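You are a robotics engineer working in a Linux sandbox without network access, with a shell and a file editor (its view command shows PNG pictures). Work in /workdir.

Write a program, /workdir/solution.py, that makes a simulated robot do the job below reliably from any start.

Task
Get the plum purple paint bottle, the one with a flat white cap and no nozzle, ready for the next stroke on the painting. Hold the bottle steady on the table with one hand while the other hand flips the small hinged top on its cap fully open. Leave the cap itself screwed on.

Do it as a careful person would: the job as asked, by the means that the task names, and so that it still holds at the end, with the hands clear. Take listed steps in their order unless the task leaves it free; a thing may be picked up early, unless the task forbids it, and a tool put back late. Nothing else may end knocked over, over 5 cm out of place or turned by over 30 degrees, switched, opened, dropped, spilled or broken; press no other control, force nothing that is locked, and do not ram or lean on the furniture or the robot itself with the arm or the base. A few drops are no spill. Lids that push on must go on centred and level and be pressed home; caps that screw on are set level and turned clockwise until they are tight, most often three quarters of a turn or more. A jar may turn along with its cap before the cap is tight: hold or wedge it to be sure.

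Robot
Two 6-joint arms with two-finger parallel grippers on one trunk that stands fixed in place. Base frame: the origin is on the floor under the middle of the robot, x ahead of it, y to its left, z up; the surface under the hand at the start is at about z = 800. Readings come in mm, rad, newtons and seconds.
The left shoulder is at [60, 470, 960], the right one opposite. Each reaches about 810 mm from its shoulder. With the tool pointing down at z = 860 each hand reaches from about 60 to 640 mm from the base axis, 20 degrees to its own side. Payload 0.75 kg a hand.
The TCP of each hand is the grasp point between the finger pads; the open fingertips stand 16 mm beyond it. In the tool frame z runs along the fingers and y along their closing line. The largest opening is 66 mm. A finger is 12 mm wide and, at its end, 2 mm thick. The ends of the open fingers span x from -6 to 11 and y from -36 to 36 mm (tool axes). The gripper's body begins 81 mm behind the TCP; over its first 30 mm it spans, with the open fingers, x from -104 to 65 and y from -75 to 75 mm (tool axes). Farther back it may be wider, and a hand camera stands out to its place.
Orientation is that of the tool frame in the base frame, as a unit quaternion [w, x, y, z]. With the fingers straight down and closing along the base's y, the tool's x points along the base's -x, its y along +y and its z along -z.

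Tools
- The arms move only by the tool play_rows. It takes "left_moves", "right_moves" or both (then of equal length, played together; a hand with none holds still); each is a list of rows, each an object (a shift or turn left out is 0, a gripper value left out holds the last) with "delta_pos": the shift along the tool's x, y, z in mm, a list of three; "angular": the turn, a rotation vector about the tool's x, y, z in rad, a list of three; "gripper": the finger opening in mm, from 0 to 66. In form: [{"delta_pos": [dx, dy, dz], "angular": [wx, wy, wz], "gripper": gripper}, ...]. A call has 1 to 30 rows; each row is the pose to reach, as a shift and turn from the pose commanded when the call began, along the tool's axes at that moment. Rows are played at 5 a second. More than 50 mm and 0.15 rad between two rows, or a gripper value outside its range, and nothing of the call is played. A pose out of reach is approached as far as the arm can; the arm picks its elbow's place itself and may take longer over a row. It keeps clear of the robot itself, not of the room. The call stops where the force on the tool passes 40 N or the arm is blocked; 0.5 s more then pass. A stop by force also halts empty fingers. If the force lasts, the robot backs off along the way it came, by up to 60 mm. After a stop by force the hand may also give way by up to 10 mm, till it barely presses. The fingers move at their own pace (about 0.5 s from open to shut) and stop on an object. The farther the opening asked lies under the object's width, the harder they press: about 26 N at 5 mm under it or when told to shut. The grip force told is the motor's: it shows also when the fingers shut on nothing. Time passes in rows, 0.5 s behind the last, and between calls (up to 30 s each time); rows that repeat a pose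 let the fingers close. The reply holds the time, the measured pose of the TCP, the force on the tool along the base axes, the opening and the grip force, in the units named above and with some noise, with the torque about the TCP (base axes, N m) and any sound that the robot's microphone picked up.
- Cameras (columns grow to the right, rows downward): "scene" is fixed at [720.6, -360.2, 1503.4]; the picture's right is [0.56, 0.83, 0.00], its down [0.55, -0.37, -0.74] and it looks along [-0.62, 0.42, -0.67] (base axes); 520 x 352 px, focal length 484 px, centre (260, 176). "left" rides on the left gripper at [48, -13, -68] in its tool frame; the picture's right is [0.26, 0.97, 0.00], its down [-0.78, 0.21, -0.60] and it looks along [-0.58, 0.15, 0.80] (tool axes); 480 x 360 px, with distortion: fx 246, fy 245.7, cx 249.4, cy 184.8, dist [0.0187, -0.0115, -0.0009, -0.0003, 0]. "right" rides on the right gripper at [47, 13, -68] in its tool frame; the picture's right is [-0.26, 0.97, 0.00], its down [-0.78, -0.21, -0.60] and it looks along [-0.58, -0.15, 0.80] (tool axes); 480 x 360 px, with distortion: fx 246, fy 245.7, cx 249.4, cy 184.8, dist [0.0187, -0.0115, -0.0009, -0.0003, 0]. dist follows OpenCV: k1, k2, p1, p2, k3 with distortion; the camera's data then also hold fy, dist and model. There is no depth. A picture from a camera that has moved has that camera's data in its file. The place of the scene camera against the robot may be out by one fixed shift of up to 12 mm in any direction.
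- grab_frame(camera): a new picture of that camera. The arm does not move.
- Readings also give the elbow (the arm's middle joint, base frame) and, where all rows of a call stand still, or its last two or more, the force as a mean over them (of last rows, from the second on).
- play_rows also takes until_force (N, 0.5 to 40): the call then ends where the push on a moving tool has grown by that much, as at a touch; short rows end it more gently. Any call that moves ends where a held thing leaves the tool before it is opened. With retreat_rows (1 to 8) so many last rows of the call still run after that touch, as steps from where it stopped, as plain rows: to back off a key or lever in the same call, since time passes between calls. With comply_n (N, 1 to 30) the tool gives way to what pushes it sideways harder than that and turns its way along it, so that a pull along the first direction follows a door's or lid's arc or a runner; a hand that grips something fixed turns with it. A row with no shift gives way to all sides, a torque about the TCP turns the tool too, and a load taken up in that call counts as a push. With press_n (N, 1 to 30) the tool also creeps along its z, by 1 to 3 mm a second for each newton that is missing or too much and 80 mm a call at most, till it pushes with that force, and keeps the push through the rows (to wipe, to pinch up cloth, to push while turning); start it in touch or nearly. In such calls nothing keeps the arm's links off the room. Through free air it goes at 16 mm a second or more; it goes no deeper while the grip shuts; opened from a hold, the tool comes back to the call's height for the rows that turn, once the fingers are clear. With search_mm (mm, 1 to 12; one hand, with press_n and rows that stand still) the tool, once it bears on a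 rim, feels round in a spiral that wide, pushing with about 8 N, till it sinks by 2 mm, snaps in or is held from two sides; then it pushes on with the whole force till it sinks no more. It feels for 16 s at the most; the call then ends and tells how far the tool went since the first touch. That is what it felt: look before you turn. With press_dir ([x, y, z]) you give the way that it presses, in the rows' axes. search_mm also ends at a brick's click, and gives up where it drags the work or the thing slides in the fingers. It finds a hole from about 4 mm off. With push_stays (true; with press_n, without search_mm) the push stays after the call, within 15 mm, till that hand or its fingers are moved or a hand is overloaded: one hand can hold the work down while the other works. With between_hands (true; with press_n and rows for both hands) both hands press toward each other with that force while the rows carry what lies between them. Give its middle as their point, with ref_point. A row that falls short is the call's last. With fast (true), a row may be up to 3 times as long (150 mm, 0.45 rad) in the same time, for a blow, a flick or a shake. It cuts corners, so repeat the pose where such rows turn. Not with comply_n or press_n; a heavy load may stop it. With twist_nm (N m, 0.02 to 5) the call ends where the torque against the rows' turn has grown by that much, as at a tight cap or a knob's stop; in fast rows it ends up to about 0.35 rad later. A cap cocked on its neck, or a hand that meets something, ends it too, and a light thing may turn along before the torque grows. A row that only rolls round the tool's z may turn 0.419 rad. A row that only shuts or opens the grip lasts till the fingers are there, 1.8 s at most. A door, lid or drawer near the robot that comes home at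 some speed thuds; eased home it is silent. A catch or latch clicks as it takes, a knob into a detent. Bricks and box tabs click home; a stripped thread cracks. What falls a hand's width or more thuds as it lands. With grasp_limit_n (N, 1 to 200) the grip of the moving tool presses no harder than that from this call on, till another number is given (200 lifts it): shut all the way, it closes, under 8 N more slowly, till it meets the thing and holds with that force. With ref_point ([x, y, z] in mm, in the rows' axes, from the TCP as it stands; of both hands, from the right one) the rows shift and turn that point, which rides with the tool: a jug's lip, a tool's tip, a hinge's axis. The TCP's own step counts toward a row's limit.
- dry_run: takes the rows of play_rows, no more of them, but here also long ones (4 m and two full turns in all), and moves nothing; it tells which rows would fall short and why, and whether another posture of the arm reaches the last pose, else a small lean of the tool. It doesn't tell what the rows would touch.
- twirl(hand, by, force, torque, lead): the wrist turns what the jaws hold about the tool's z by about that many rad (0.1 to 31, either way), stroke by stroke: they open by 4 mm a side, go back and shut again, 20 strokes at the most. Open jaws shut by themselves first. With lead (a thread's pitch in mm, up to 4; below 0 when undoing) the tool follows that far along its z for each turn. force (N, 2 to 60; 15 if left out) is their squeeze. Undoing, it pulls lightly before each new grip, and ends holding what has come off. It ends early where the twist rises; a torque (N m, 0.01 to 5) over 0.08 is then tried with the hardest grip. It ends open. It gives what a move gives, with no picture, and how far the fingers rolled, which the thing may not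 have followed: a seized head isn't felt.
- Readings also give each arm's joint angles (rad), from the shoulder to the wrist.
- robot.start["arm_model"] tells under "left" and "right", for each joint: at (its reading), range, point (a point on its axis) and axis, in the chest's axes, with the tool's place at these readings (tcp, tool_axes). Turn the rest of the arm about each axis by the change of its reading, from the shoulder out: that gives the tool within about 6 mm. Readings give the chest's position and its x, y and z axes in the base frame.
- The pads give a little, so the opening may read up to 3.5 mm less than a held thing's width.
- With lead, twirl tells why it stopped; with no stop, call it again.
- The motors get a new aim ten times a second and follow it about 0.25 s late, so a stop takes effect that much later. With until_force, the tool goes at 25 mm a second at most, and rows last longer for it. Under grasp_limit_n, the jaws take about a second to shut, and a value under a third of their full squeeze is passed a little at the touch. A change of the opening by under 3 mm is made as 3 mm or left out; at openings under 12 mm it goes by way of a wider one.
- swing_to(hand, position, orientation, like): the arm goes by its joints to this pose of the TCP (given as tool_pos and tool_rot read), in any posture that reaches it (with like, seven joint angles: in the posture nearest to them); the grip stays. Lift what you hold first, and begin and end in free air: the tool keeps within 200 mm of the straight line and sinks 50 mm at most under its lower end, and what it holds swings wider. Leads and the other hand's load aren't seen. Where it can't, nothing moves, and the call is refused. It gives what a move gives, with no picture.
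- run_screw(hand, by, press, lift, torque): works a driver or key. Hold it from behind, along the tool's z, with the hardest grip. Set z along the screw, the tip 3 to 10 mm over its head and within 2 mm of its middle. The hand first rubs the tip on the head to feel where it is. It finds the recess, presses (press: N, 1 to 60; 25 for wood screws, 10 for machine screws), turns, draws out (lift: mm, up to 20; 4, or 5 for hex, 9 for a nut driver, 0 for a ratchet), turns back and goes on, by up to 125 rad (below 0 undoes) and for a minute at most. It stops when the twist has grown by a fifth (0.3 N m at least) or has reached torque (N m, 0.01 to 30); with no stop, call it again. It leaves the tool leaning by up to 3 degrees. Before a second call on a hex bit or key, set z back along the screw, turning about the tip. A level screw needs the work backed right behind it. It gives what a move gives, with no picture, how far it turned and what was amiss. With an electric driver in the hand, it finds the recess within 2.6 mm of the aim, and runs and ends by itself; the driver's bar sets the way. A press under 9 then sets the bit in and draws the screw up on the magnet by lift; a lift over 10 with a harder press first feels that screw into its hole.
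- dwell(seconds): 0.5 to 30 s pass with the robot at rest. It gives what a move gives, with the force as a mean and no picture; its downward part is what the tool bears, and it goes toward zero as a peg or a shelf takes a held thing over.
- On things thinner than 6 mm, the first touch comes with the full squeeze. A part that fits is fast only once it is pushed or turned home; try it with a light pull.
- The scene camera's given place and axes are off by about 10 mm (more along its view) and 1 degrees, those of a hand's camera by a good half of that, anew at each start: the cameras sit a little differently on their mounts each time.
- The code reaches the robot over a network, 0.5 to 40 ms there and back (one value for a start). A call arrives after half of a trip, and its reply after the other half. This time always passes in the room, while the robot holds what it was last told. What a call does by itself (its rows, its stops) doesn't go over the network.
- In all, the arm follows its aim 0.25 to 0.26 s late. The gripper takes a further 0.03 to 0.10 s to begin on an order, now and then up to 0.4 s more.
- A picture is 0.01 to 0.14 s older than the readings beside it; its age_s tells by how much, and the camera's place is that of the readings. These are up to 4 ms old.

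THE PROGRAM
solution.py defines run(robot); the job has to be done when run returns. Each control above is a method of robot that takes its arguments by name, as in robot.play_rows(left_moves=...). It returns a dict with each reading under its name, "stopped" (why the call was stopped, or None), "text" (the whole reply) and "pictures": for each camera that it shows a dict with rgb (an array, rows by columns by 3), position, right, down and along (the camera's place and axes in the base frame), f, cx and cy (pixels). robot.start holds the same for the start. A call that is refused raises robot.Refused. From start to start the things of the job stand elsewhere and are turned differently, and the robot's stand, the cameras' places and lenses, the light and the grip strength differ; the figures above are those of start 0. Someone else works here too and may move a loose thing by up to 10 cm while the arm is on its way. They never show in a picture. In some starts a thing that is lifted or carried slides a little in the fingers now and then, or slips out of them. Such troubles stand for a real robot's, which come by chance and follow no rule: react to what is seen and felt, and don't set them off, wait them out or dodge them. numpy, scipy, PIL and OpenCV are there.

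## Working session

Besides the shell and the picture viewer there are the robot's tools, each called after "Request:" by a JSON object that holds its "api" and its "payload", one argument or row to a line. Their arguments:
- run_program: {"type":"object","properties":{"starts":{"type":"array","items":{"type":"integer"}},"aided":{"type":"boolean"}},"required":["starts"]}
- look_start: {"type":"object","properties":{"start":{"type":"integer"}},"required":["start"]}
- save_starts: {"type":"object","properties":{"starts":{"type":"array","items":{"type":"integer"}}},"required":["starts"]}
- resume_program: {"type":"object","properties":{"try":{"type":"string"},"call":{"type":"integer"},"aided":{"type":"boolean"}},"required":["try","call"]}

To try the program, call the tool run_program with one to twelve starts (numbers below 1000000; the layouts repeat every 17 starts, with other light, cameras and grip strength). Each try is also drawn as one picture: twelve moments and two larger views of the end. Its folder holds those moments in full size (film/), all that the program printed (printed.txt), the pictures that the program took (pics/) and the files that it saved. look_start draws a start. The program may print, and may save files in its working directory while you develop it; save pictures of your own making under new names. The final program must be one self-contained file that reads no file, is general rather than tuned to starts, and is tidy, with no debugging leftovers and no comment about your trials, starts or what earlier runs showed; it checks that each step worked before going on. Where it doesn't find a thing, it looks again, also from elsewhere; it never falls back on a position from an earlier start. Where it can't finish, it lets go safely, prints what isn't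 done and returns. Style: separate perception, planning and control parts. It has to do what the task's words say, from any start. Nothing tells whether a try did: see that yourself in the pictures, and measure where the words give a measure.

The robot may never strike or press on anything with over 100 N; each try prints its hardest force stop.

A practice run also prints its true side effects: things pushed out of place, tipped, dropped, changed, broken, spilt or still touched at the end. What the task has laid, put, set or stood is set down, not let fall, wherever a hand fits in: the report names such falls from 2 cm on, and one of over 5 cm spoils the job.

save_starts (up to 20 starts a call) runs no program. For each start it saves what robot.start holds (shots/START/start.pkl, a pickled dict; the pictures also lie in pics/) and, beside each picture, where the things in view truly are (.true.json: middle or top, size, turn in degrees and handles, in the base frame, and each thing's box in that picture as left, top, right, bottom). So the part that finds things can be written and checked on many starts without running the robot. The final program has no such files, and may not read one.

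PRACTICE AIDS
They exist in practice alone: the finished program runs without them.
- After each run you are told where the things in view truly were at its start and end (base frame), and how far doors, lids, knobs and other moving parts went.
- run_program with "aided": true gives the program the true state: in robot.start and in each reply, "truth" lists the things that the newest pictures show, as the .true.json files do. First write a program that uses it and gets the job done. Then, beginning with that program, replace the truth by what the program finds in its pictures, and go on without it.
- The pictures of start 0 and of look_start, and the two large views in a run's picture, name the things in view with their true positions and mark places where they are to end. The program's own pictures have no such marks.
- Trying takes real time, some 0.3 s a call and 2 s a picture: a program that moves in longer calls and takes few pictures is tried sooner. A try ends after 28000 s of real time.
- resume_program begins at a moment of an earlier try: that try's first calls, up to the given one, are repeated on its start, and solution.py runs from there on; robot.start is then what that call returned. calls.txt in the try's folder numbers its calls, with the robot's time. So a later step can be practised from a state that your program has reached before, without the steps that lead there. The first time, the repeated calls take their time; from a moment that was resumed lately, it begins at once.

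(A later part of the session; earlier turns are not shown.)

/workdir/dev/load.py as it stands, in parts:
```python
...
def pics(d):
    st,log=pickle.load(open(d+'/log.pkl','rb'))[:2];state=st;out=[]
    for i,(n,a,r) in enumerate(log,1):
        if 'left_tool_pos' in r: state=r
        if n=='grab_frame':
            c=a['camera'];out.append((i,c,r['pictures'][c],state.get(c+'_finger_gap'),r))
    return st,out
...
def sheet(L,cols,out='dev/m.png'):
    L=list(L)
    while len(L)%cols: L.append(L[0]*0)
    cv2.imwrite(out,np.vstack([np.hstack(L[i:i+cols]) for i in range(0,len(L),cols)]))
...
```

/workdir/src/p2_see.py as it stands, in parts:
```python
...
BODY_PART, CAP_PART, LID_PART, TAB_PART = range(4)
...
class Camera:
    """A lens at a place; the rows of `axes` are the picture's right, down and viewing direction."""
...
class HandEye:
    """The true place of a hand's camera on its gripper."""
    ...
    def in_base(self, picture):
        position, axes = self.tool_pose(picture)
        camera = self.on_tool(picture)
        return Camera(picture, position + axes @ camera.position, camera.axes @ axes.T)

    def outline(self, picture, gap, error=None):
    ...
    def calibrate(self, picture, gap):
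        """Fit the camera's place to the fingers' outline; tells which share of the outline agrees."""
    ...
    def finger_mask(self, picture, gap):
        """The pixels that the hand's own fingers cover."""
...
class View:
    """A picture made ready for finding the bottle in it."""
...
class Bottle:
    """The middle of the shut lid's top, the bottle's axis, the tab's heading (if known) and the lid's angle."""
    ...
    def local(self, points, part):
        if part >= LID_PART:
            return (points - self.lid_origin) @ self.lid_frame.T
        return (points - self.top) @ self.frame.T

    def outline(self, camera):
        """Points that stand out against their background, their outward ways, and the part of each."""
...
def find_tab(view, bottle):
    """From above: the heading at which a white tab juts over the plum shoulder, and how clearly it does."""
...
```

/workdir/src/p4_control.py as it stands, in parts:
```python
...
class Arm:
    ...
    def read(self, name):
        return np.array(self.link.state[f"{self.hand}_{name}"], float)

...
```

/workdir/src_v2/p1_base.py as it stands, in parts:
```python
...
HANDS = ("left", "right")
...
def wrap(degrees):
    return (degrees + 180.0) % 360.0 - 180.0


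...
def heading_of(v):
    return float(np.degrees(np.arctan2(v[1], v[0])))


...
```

```bash
cd /workdir && cat > dev/gather_top.py <<'EOF'
"""gather the views from above out of the runs' logs, with the fits noted"""
exec(open('/workdir/dev/load.py').read())
import re
from multiprocessing import Pool
YAW={}
for s in range(17):
    t=json.load(open(glob.glob(f'shots/{s}/pics/*scene.true.json')[0]))
    t=t if isinstance(t,list) else t['things'] if 'things' in t else list(t.values())[0]
    YAW[s]=[x for x in t if x['name']=='plum paint bottle'][0]['yaw']
def one(d):
    st,P=pics(d);eyes={h:HandEye(h) for h in HANDS};out=[]
    for h in HANDS: eyes[h].calibrate(st['pictures'][h],66)
    L=open(d+'/notes.txt').read().split('\n');want={}
    for k,l in enumerate(L):
        if 'lift_tab' in l: break
        if ' from_above (B(' in l:
            v=re.findall(r'\[([^\]]*)\]',l);want[int(l.split()[0])]=(np.array(v[0].split(),float),np.r_[np.radians(np.array(v[1].split(),float)),1])
    for i,c,pic,gap,r in P:
        if i in want:
            cam=eyes[c].in_base(pic);out.append(dict(run=d,n=i,pic=pic,pos=cam.position,axes=cam.axes,hidden=eyes[c].finger_mask(pic,gap),fit=want[i],true=wrap(YAW[int(d.split('start')[1])%17]-90)))
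    return out
ds=sorted(sum([glob.glob(p) for p in sys.argv[2:]],[]))
with Pool(2) as p: R=sum(p.map(one,ds,1),[])
pickle.dump(R,open(sys.argv[1],'wb'));print(len(R))
EOF
time OMP_NUM_THREADS=1 python dev/gather_top.py dev/tops.pkl 'runs/014*' 'runs/015*' 'runs/016*' 'runs/012*' 'runs/013*' 2>&1 | tail -3
cat > dev/v7.py <<'EOF'
exec(open('/workdir/dev/load.py').read())
D=pickle.load(open('dev/tops.pkl','rb'));O=[]
for e in D:
    v=View(Camera(e['pic'],e['pos'],e['axes']),e['hidden']);b=Bottle(*e['fit']);h,c=find_tab(v,b);eye=b.local(v.camera.position,CAP_PART)
    O.append((np.hypot(*eye[:2])/eye[2],wrap(h-e['true']),c,wrap(heading_of(eye)-e['true']),eye[2],e['run'][5:],e['n']))
for o in sorted(O): print('%.2f err%4.0f c%.2f side%5.0f h%.0f %s %d'%o,'  <<<<' if abs(o[1])>12 else '')
EOF
python dev/v7.py
```

```text
190
0.01 err  -1 c0.22 side   64 h134 015_start133 9 
0.01 err  -2 c0.39 side  -54 h185 015_start131 12 
0.01 err  -1 c0.51 side   53 h177 013_start16 49 
0.01 err   0 c0.58 side  -24 h183 015_start130 25 
0.01 err  -1 c0.52 side   20 h179 013_start16 23 
0.01 err   1 c0.24 side -169 h136 014_start105 9 
0.01 err  -1 c0.30 side -112 h173 016_start136 20 
0.01 err   0 c0.36 side -160 h147 014_start104 7 
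0.02 err  -2 c0.47 side   -0 h169 014_start104 12 
0.02 err  -1 c0.50 side   34 h182 012_start16 24 
0.02 err   0 c0.39 side -165 h164 015_start131 9 
0.02 err   2 c0.47 side  105 h174 014_start100 23 
0.02 err   0 c0.35 side -111 h171 012_start12 12 
0.02 err  -1 c0.46 side  -79 h174 016_start136 31 
0.02 err   0 c0.39 side   58 h176 015_start130 12 
0.02 err   0 c0.54 side  -87 h178 012_start12 25 
0.02 err   1 c0.42 side  -47 h149 015_start129 21 
0.02 err  -1 c0.19 side   35 h156 015_start133 12 
0.02 err  -3 c0.34 side   86 h177 012_start16 10 
0.02 err   3 c0.45 side -113 h149 016_start146 36 
0.02 err  -1 c0.35 side  114 h175 013_start16 10 
0.02 err   1 c0.44 side -107 h148 016_start146 23 
0.02 err  -1 c0.15 side  -74 h174 013_start0 10 
0.02 err   0 c0.41 side  -36 h180 016_start138 12 
0.02 err   0 c0.40 side  -45 h180 016_start138 39 
0.02 err  -2 c0.55 side  -80 h181 016_start138 53 
0.02 err   0 c0.50 side    2 h175 014_start109 27 
0.02 err   1 c0.25 side  154 h180 016_start139 10 
0.02 err   2 c0.28 side  113 h170 014_start100 10 
0.02 err   2 c0.44 side   99 h182 015_start134 21 
0.03 err   2 c0.30 side  111 h176 015_start134 10 
0.03 err   0 c0.46 side  -24 h169 014_start104 27 
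0.03 err   0 c0.46 side   11 h174 014_start109 12 
0.03 err   1 c0.31 side   -7 h143 015_start129 10 
0.03 err  -1 c0.36 side  115 h171 013_start16 36 
0.03 err   1 c0.26 side  146 h181 016_start139 23 
0.03 err   3 c0.41 side  -91 h148 016_start146 10 
0.03 err   4 c0.27 side  -55 h144 015_start127 9 
0.03 err  -1 c0.40 side  -70 h181 013_start0 26 
0.03 err  -2 c0.45 side  -17 h188 015_start131 25 
0.03 err  -3 c0.38 side  -31 h165 015_start128 7 
0.03 err   1 c0.20 side  -82 h175 014_start102 10 
0.03 err   4 c0.32 side  -53 h136 016_start144 9 
0.04 err  -1 c0.48 side   52 h191 015_start135 10 
0.04 err  -1 c0.27 side -124 h177 014_start107 25 
0.04 err   2 c0.41 side   26 h137 016_start140 38 
0.04 err   4 c0.45 side  -79 h133 014_start108 9 
0.04 err  -1 c0.35 side   87 h150 015_start129 7 
0.04 err   0 c0.28 side -173 h150 012_start12 9 
0.04 err   1 c0.34 side  169 h164 014_start105 26 
0.04 err   0 c0.47 side   72 h170 016_start140 41 
0.04 err   0 c0.56 side  137 h178 013_start11 24 
0.04 err   0 c0.35 side   24 h153 016_start138 7 
0.04 err   0 c0.40 side    3 h168 016_start142 24 
0.04 err  -1 c0.24 side  -91 h176 014_start107 10 
0.04 err  -1 c0.49 side  -58 h183 016_start141 21 
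0.04 err  -1 c0.27 side   93 h154 016_start139 7 
0.04 err  -1 c0.30 side  136 h152 014_start102 7 
0.04 err   1 c0.28 side  174 h163 014_start105 12 
0.04 err   0 c0.37 side  123 h175 013_start11 10 
0.04 err   1 c0.62 side   11 h193 015_start135 21 
0.04 err   0 c0.39 side   59 h169 016_start140 12 
0.04 err  -3 c0.45 side  -46 h183 016_start141 10 
0.04 err   2 c0.25 side -161 h156 015_start134 7 
0.05 err   2 c0.33 side   29 h153 016_start138 34 
0.05 err   1 c0.50 side  -61 h176 014_start102 24 
0.05 err  -3 c0.27 side  103 h154 016_start139 20 
0.05 err   0 c0.35 side  132 h172 012_start11 12 
0.05 err  -2 c0.36 side   61 h171 016_start140 54 
0.05 err   3 c0.61 side   18 h161 015_start133 25 
0.05 err  -1 c0.34 side   55 h155 012_start16 7 
0.05 err  -3 c0.30 side  105 h156 013_start0 7 
0.05 err   0 c0.44 side  102 h170 016_start147 33 
0.05 err  -1 c0.45 side  -71 h184 015_start128 10 
0.06 err   0 c0.53 side  141 h177 012_start11 26 
0.06 err   0 c0.38 side   77 h150 016_start147 10 
0.06 err   2 c0.25 side   20 h137 016_start140 9 
0.06 err  -1 c0.59 side   37 h181 014_start101 10 
0.06 err  -1 c0.47 side  -77 h169 013_start5 25 
0.06 err  -1 c0.30 side   96 h153 016_start136 7 
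0.06 err  -1 c0.62 side   20 h181 014_start101 23 
0.06 err   0 c0.38 side   93 h169 016_start147 22 
0.06 err  -3 c0.30 side   96 h152 016_start136 17 
0.06 err   2 c0.49 side    5 h168 016_start142 39 
0.06 err  -1 c0.13 side  157 h133 015_start133 7 
0.06 err  -3 c0.56 side  -55 h168 012_start5 26 
0.06 err   0 c0.59 side    2 h180 016_start143 12 
0.06 err   2 c0.14 side  145 h145 014_start100 7 
0.06 err   0 c0.38 side  -17 h135 014_start109 9 
0.07 err  -3 c0.43 side  -68 h169 013_start5 10 
0.07 err   2 c0.32 side  -93 h146 013_start1 7 
0.07 err  -3 c0.43 side  -67 h168 012_start5 10 
0.07 err  -1 c0.35 side   83 h167 015_start135 7 
0.07 err  -2 c0.64 side    1 h180 016_start143 23 
0.07 err  -1 c0.48 side  -56 h164 012_start26 10 
0.07 err   0 c0.38 side  -33 h132 012_start7 9 
0.07 err   0 c0.24 side -109 h162 013_start18 7 
0.07 err  -1 c0.52 side  -41 h171 012_start26 23 
0.07 err   0 c0.25 side -115 h163 012_start18 7 
0.07 err  -1 c0.56 side  -46 h170 013_start26 23 
0.07 err  -1 c0.55 side  -69 h187 015_start128 22 
0.07 err   2 c0.41 side  -29 h139 012_start7 12 
0.07 err  -3 c0.49 side  -57 h166 013_start26 10 
0.07 err  -3 c0.38 side  -68 h158 016_start145 19 
0.07 err   4 c0.31 side -120 h148 014_start106 10 
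0.08 err  -1 c0.32 side   80 h157 014_start101 7 
0.08 err  -1 c0.35 side -100 h166 015_start124 10 
0.08 err  -1 c0.13 side -135 h137 014_start105 7 
0.08 err   2 c0.50 side   19 h166 014_start106 15 
0.08 err   0 c0.34 side -152 h142 016_start142 7 
0.08 err   2 c0.04 side -161 h157 012_start13 12 
0.08 err   2 c0.06 side -158 h156 013_start13 12 
0.08 err   0 c0.07 side -152 h157 012_start13 28 
0.08 err   1 c0.33 side  -20 h180 016_start139 34 
0.08 err   0 c0.51 side  -28 h163 014_start108 12 
0.08 err  -1 c0.37 side -112 h167 015_start124 21 
0.08 err  -1 c0.55 side  -55 h183 016_start145 22 
0.08 err   0 c0.03 side -152 h158 013_start13 27 
0.08 err   2 c0.54 side   19 h166 014_start106 31 
0.09 err   0 c0.47 side  -20 h140 012_start7 27 
0.09 err   0 c0.23 side -117 h156 015_start120 7 
0.09 err  -1 c0.30 side   92 h156 013_start16 33 
0.09 err  -3 c0.56 side  -40 h151 012_start26 7 
0.09 err   2 c0.66 side  -19 h163 014_start108 25 
0.09 err   0 c0.32 side -153 h143 016_start142 19 
0.09 err  -1 c0.60 side  -51 h188 016_start145 34 
0.09 err  -3 c0.57 side  -42 h152 013_start26 7 
0.10 err  -1 c0.44 side  -63 h185 014_start111 10 
0.10 err   0 c0.34 side   93 h143 016_start147 7 
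0.10 err  -2 c0.42 side   92 h180 016_start144 14 
0.10 err   0 c0.34 side   96 h143 016_start147 17 
0.10 err  -2 c0.13 side -149 h165 015_start131 7 
0.10 err   0 c0.53 side   53 h163 015_start130 7 
0.10 err  -3 c0.45 side  -63 h159 016_start145 7 
0.10 err  -1 c0.20 side  139 h155 016_start141 7 
0.10 err  -2 c0.61 side   78 h181 014_start110 27 
0.11 err  -1 c0.53 side  -53 h188 014_start111 24 
0.11 err   0 c0.58 side   96 h180 016_start144 28 
0.11 err   1 c0.20 side  138 h162 014_start107 7 
0.11 err   4 c0.63 side   -8 h153 014_start110 7 
0.11 err   0 c0.33 side  -68 h147 014_start103 7 
0.11 err   0 c0.03 side  163 h144 015_start132 12 
0.11 err  -2 c0.38 side   74 h183 014_start110 12 
0.11 err   0 c0.30 side  -74 h150 015_start103 7 
0.11 err   1 c0.35 side -103 h149 016_start146 20 
0.11 err  -1 c0.29 side   70 h155 013_start16 7 
0.12 err   1 c0.28 side  102 h136 015_start124 7 
0.12 err  -1 c0.39 side  -59 h166 014_start111 7 
0.12 err   1 c0.17 side  120 h146 013_start5 7 
0.12 err  -2 c0.04 side  166 h146 015_start132 23 
0.12 err   1 c0.35 side  -95 h149 016_start146 7 
0.13 err   1 c0.16 side  119 h146 012_start5 7 
0.13 err   0 c0.29 side   81 h149 012_start11 7 
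0.13 err  -2 c0.29 side   75 h151 013_start11 7 
0.14 err  -2 c0.34 side   90 h144 015_start132 7 
0.14 err  -2 c0.27 side   75 h145 013_start13 7 
0.15 err   0 c0.17 side  -79 h158 016_start143 7 
0.15 err  -2 c0.25 side   75 h145 012_start13 7 
0.15 err  -2 c0.21 side   85 h180 015_start127 14 
0.15 err  -2 c0.44 side   88 h179 015_start127 31 
0.16 err   4 c0.55 side  -15 h147 015_start127 7 
0.16 err   0 c0.51 side  -17 h142 014_start106 7 
0.17 err-152 c0.16 side -151 h154 012_start12 7   <<<<
0.17 err   6 c0.12 side  -50 h141 016_start144 7 
0.19 err-120 c0.12 side -114 h151 016_start137 25   <<<<
0.20 err-112 c0.11 side -109 h151 016_start137 16   <<<<
0.20 err-110 c0.12 side -108 h152 016_start137 7   <<<<
0.20 err-114 c0.10 side -109 h151 016_start137 34   <<<<
0.20 err   4 c0.11 side  -63 h138 014_start108 7 
0.20 err   0 c0.40 side   29 h139 016_start140 36 
0.20 err   0 c0.36 side  -29 h139 012_start7 7 
0.20 err   2 c0.36 side   30 h138 016_start140 7 
0.21 err   0 c0.42 side  -36 h142 014_start109 7 
0.23 err  98 c0.09 side   96 h133 015_start120 24   <<<<
0.23 err   0 c0.14 side   87 h137 015_start103 24 
0.24 err  96 c0.23 side   93 h133 015_start120 12   <<<<
0.24 err  92 c0.17 side   86 h137 015_start103 12   <<<<
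0.26 err -94 c0.02 side   90 h140 013_start1 12   <<<<
0.26 err   0 c0.09 side   93 h138 013_start1 30 
0.26 err  -2 c0.30 side   87 h136 013_start18 28 
0.26 err  -2 c0.33 side   87 h136 012_start18 28 
0.27 err   0 c0.03 side   84 h136 013_start18 12 
0.27 err   0 c0.04 side   84 h136 012_start18 12 
0.28 err  20 c0.00 side  163 h145 016_start142 12   <<<<
0.41 err  -4 c0.09 side   95 h134 014_start103 29 
0.51 err  -6 c0.06 side   92 h141 016_start137 28 
0.51 err   0 c0.06 side   91 h142 016_start137 37 
0.51 err   0 c0.05 side   92 h142 016_start137 19 
0.51 err  -6 c0.06 side   91 h141 016_start137 10 
0.56 err  -2 c0.07 side   91 h130 014_start103 12 
real	1m17.947s
user	2m33.309s
sys	0m0.671s
```

```bash
cd /workdir && cat > dev/merits.py <<'EOF'
import glob,re,sys,numpy as np,collections
S=collections.defaultdict(list)
for d in sorted(sum([glob.glob(p) for p in sys.argv[1:]],[])):
    ph='';k=0
    for l in open(d+'/notes.txt'):
        if ' == ' in l: ph=' '.join(l.split()[2:4]);k=0
        if ' fit_bottle ' in l and 'locate' not in ph:
            c,b=map(float,re.findall(r' c(\d\.\d+) b(\d\.\d+)',l)[0]);S[ph+' %d'%min(k,1)].append(((c+b)/2,c,b,d[5:],l.split()[0]));k+=1
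        if ' calibrate ' in l: S['cal'].append((float(l.split()[2]),0,0,d[5:],0))
for p,v in S.items():
    v.sort();print(p,len(v),'median %.2f'%v[len(v)//2][0],' | '.join('%.2f c%.2f b%.2f %s#%s'%x for x in v[:5]))
EOF
python dev/merits.py 'runs/012*' 'runs/013*' 'runs/014*' 'runs/015*' 'runs/016*'
```

```text
cal 104 median 0.97 0.41 c0.00 b0.00 015_start133#0 | 0.44 c0.00 b0.00 016_start139#0 | 0.85 c0.00 b0.00 015_start133#0 | 0.86 c0.00 b0.00 012_start18#0 | 0.86 c0.00 b0.00 013_start18#0
Job survey 0 68 median 0.95 0.62 c0.67 b0.57 016_start144#54 | 0.76 c0.64 b0.88 014_start103#77 | 0.77 c0.76 b0.78 016_start141#46 | 0.78 c0.67 b0.88 012_start7#7 | 0.79 c0.77 b0.81 016_start140#36
Job watch 0 120 median 0.92 0.18 c0.20 b0.17 016_start145#12 | 0.32 c0.38 b0.25 016_start136#10 | 0.51 c0.51 b0.50 014_start103#82 | 0.64 c0.58 b0.69 014_start103#95 | 0.72 c0.87 b0.56 016_start139#34
Holder come_near 0 60 median 0.84 0.65 c0.43 b0.86 016_start141#51 | 0.65 c0.64 b0.65 016_start143#55 | 0.65 c0.78 b0.51 016_start146#12 | 0.69 c0.53 b0.84 016_start146#25 | 0.69 c0.57 b0.82 014_start103#86
Holder come_near 1 58 median 0.87 0.59 c0.38 b0.81 016_start141#53 | 0.62 c0.42 b0.83 016_start144#63 | 0.63 c0.45 b0.81 014_start103#88 | 0.64 c0.51 b0.76 016_start143#57 | 0.80 c0.78 b0.82 016_start142#28
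Holder take_hold 0 58 median 0.89 0.51 c0.44 b0.57 014_start103#90 | 0.56 c0.45 b0.67 016_start143#59 | 0.56 c0.38 b0.75 016_start141#55 | 0.62 c0.35 b0.90 016_start144#65 | 0.77 c0.71 b0.83 016_start146#29
Holder take_hold 1 86 median 0.79 0.39 c0.00 b0.77 015_start132#20 | 0.43 c0.03 b0.84 014_start103#92 | 0.44 c0.00 b0.88 013_start1#27 | 0.45 c0.00 b0.90 012_start12#22 | 0.47 c0.00 b0.94 016_start144#70
Flipper come_near 0 55 median 0.72 0.46 c0.39 b0.52 016_start143#71 | 0.47 c0.34 b0.61 014_start103#102 | 0.49 c0.39 b0.60 016_start144#78 | 0.54 c0.49 b0.60 015_start128#27 | 0.55 c0.47 b0.63 014_start111#31
Flipper lift_tab 0 56 median 0.68 0.48 c0.43 b0.53 012_start16#42 | 0.48 c0.52 b0.45 016_start139#51 | 0.51 c0.63 b0.38 013_start5#51 | 0.55 c0.60 b0.51 016_start139#42 | 0.56 c0.66 b0.46 012_start5#46
Flipper lift_tab 1 56 median 0.70 0.47 c0.47 b0.47 016_start139#53 | 0.52 c0.68 b0.36 014_start108#38 | 0.53 c0.38 b0.68 012_start16#44 | 0.54 c0.65 b0.43 012_start5#49 | 0.56 c0.62 b0.51 016_start147#40
Job survey 1 16 median 0.93 0.61 c0.52 b0.70 016_start137#19 | 0.63 c0.51 b0.75 016_start137#37 | 0.66 c0.58 b0.73 016_start137#10 | 0.68 c0.61 b0.74 016_start137#28 | 0.87 c0.74 b1.00 014_start108#9
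```

```bash
cd /workdir && python dev/sum.py 'runs/016*' | cut -c1-260; head -2 runs/016_start139/notes.txt runs/015_start133/notes.txt; cat > dev/cal.py <<'EOF'
exec(open('/workdir/dev/load.py').read())
L=[]
for d,h in [a.split(':') for a in sys.argv[1:]]:
    st,P=pics(d);shots=[(0,st['pictures'][h],66)]+[(i,p,g) for i,c,p,g,r in P if c==h]
    for i,p,g in shots[:7]:
        eye=HandEye(h);s=eye.calibrate(p,g);print(d,i,'%.2f'%s,eye.error[:3],eye.error[3:]*1e3)
        if len(L)%3<3 and i in [x[0] for x in shots[:3]]:
            im=(255*(p['rgb'][...,::-1]/255.)**0.6).astype('uint8').copy();_,u,_=eye.outline(p,g)
            for x in u: cv2.circle(im,tuple((16*x).astype(int)),14,(0,255,0),-1,cv2.LINE_AA,4)
            cv2.putText(im,'%s %d %.2f'%(d[5:],i,s),(3,13),0,0.45,(0,255,255),1);L.append(im)
sheet(L,3)
EOF
python dev/cal.py runs/016_start139:left runs/016_start139:right runs/015_start133:left runs/015_start133:right
```

```text
016_start136 r sk-18 grip0 capmove1 tilt0 end130 tabs -142/0.30 -144/0.30 -142/0.31 -142/0.46 RESTART |L 13,-11 14,3 2,20 <46 .87> |S <122 .97> <128 .99> <129 .96>
016_start137 tabs RESTART RESTART RESTART
016_start138 l sk-56 grip2 capmove1 tilt0 end130 tabs 10/0.35 10/0.41 12/0.32 10/0.40 8/0.55 RESTART |L 15,-14 15,-4 11,2 3,12 <54 .97> |S <118 .94> <127 .96> <130 .80>
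016_start139 r sk-19 grip3 capmove2 tilt1 end130 tabs -168/0.27 -166/0.25 -170/0.27 -166/0.26 -166/0.34 RESTART |L 14,-10 13,0 3,18 <28 .60> |L 14,-10 13,3 2,18 <51 .60> |S <122 .65> <128 .65> <133 .72>
016_start140 r sk54 grip1 capmove1 tilt1 end130 tabs -6/0.25 -8/0.39 -6/0.41 -8/0.47 -10/0.36 RESTART |L 16,-12 14,1 2,14 <55 .83> |S <123 .92> <127 .88> <130 .77>
016_start141 r sk-7 grip2 capmove1 tilt0 end130 tabs -114/0.20 -116/0.47 -114/0.50 |L 14,-12 14,1 2,16 RESTART <58 .79> |S <119 .76> <126 .82> <129 .82> <126 .85>
016_start142 r sk57 grip1 capmove1 tilt0 end130 tabs -20/0.33 -20/0.32 -20/0.40 -18/0.48 RESTART |L 17,-12 17,-8 12,3 4,15 <53 .88> |S <126 .97> <129 .90> <131 .89>
016_start143 l sk-60 grip1 capmove1 tilt0 end130 tabs 24/0.17 24/0.59 22/0.65 |L 17,-14 17,-9 12,4 3,15 RESTART <36 .50> <57 .76> |S <130 .98> <130 .80>
016_start144 l sk-63 grip0 capmove0 tilt0 end130 tabs 28/0.33 22/0.43 24/0.60 |L 18,-10 15,3 3,16 RESTART <60 .89> |S <129 .78> <130 .75>
016_start145 l sk22 grip0 capmove1 tilt0 end130 tabs 138/0.45 138/0.38 140/0.55 140/0.60 RESTART |L 13,-12 13,3 2,17 <44 .78> |S <117 .93> <126 .95> <130 .98> <129 .81>
016_start146 r sk42 grip1 capmove1 tilt0 end130 tabs -56/0.35 -54/0.41 -56/0.35 -56/0.43 -54/0.45 RESTART |L 16,-11 15,-0 12,6 3,16 <51 .86> |S <114 .87> <120 .90> <127 .89> <131 .89>
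016_start147 r sk-2 grip2 capmove2 tilt0 end130 tabs -102/0.34 -102/0.38 -102/0.34 -104/0.39 -102/0.44 RESTART |L 14,-12 13,4 3,20 <56 .71> |S <133 .66> <129 .70>
==> runs/016_start139/notes.txt <==
0 calibrate 0.44 [-1.3 -2.6 10.3] 1.6s
0 calibrate 0.99 [ 3.6  3.2 -2.6] 1.5s

==> runs/015_start133/notes.txt <==
0 calibrate 0.41 [-5.4  3.2 -0.9] 1.9s
0 calibrate 0.85 [-14.1  -3.2   5.9] 1.7s
runs/016_start139 0 0.46 [-0.3 -2.4  8.2] [ 26.  -14.   -4.3]
runs/016_start139 4 0.96 [ 4.6 -1.5 -3.5] [ 9.9 -3.9 -8.9]
runs/016_start139 12 0.64 [ 4.3 -1.9 -2.9] [  8.7  -4.4 -11.2]
runs/016_start139 17 0.92 [ 4.6 -1.5 -3.5] [10.  -3.9 -8.8]
runs/016_start139 25 0.69 [ 4.6 -1.5 -3.4] [ 9.9 -4.5 -8.8]
runs/016_start139 27 0.83 [ 4.5 -1.6 -3.5] [ 9.5 -4.2 -9.1]
runs/016_start139 29 0.74 [ 4.6 -1.5 -3.6] [ 9.2 -4.1 -8.9]
runs/016_start139 0 0.99 [ 3.6  3.3 -2.7] [-15.3   2.5 -10.2]
runs/016_start139 5 0.97 [ 3.4  3.3 -2.4] [-12.4   4.3 -11.9]
runs/016_start139 7 1.00 [ 3.2  3.6 -2.5] [-11.5   6.2  -8.7]
runs/016_start139 10 1.00 [ 3.2  3.5 -2.4] [-12.3   5.4  -9.5]
runs/016_start139 18 0.97 [ 3.4  3.3 -2.4] [-11.9   4.3 -11.7]
runs/016_start139 20 1.00 [ 3.2  3.6 -2.5] [-11.7   6.4  -8.7]
runs/016_start139 23 1.00 [ 3.3  3.4 -2.4] [-12.8   5.3  -9.8]
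runs/015_start133 0 0.40 [0. 0. 0.] [0. 0. 0.]
runs/015_start133 4 0.98 [-8.6  1.9 10. ] [ 6.9  3.9 -5.5]
runs/015_start133 14 0.38 [0. 0. 0.] [0. 0. 0.]
runs/015_start133 16 0.58 [-8.9  1.4 10.9] [ 4.7  3.6 -7.9]
runs/015_start133 18 0.59 [-8.9  1.4 10.9] [ 5.   3.3 -8. ]
runs/015_start133 20 0.41 [ 24.7  30.8 -62.8] [13.2  1.6 -2.4]
runs/015_start133 22 0.62 [-13.2  -3.1  23.2] [ -4.9  -0.4 -38.3]
runs/015_start133 0 0.85 [-14.1  -3.2   5.8] [  0.  -16.3   3.2]
runs/015_start133 5 0.90 [-14.1  -3.2   5.9] [  0.4 -17.    3.3]
runs/015_start133 7 0.90 [-14.2  -3.1   5.9] [  0.7 -16.8   4.1]
runs/015_start133 9 0.88 [-14.1  -3.1   5.9] [  0.6 -17.2   4. ]
runs/015_start133 12 0.85 [-14.2  -3.1   5.9] [  1.1 -16.    4.3]
runs/015_start133 25 0.81 [-14.1  -3.1   5.9] [  0.6 -17.4   4. ]
runs/015_start133 28 0.89 [-14.1  -3.1   5.8] [  1.4 -17.6   3.5]
```

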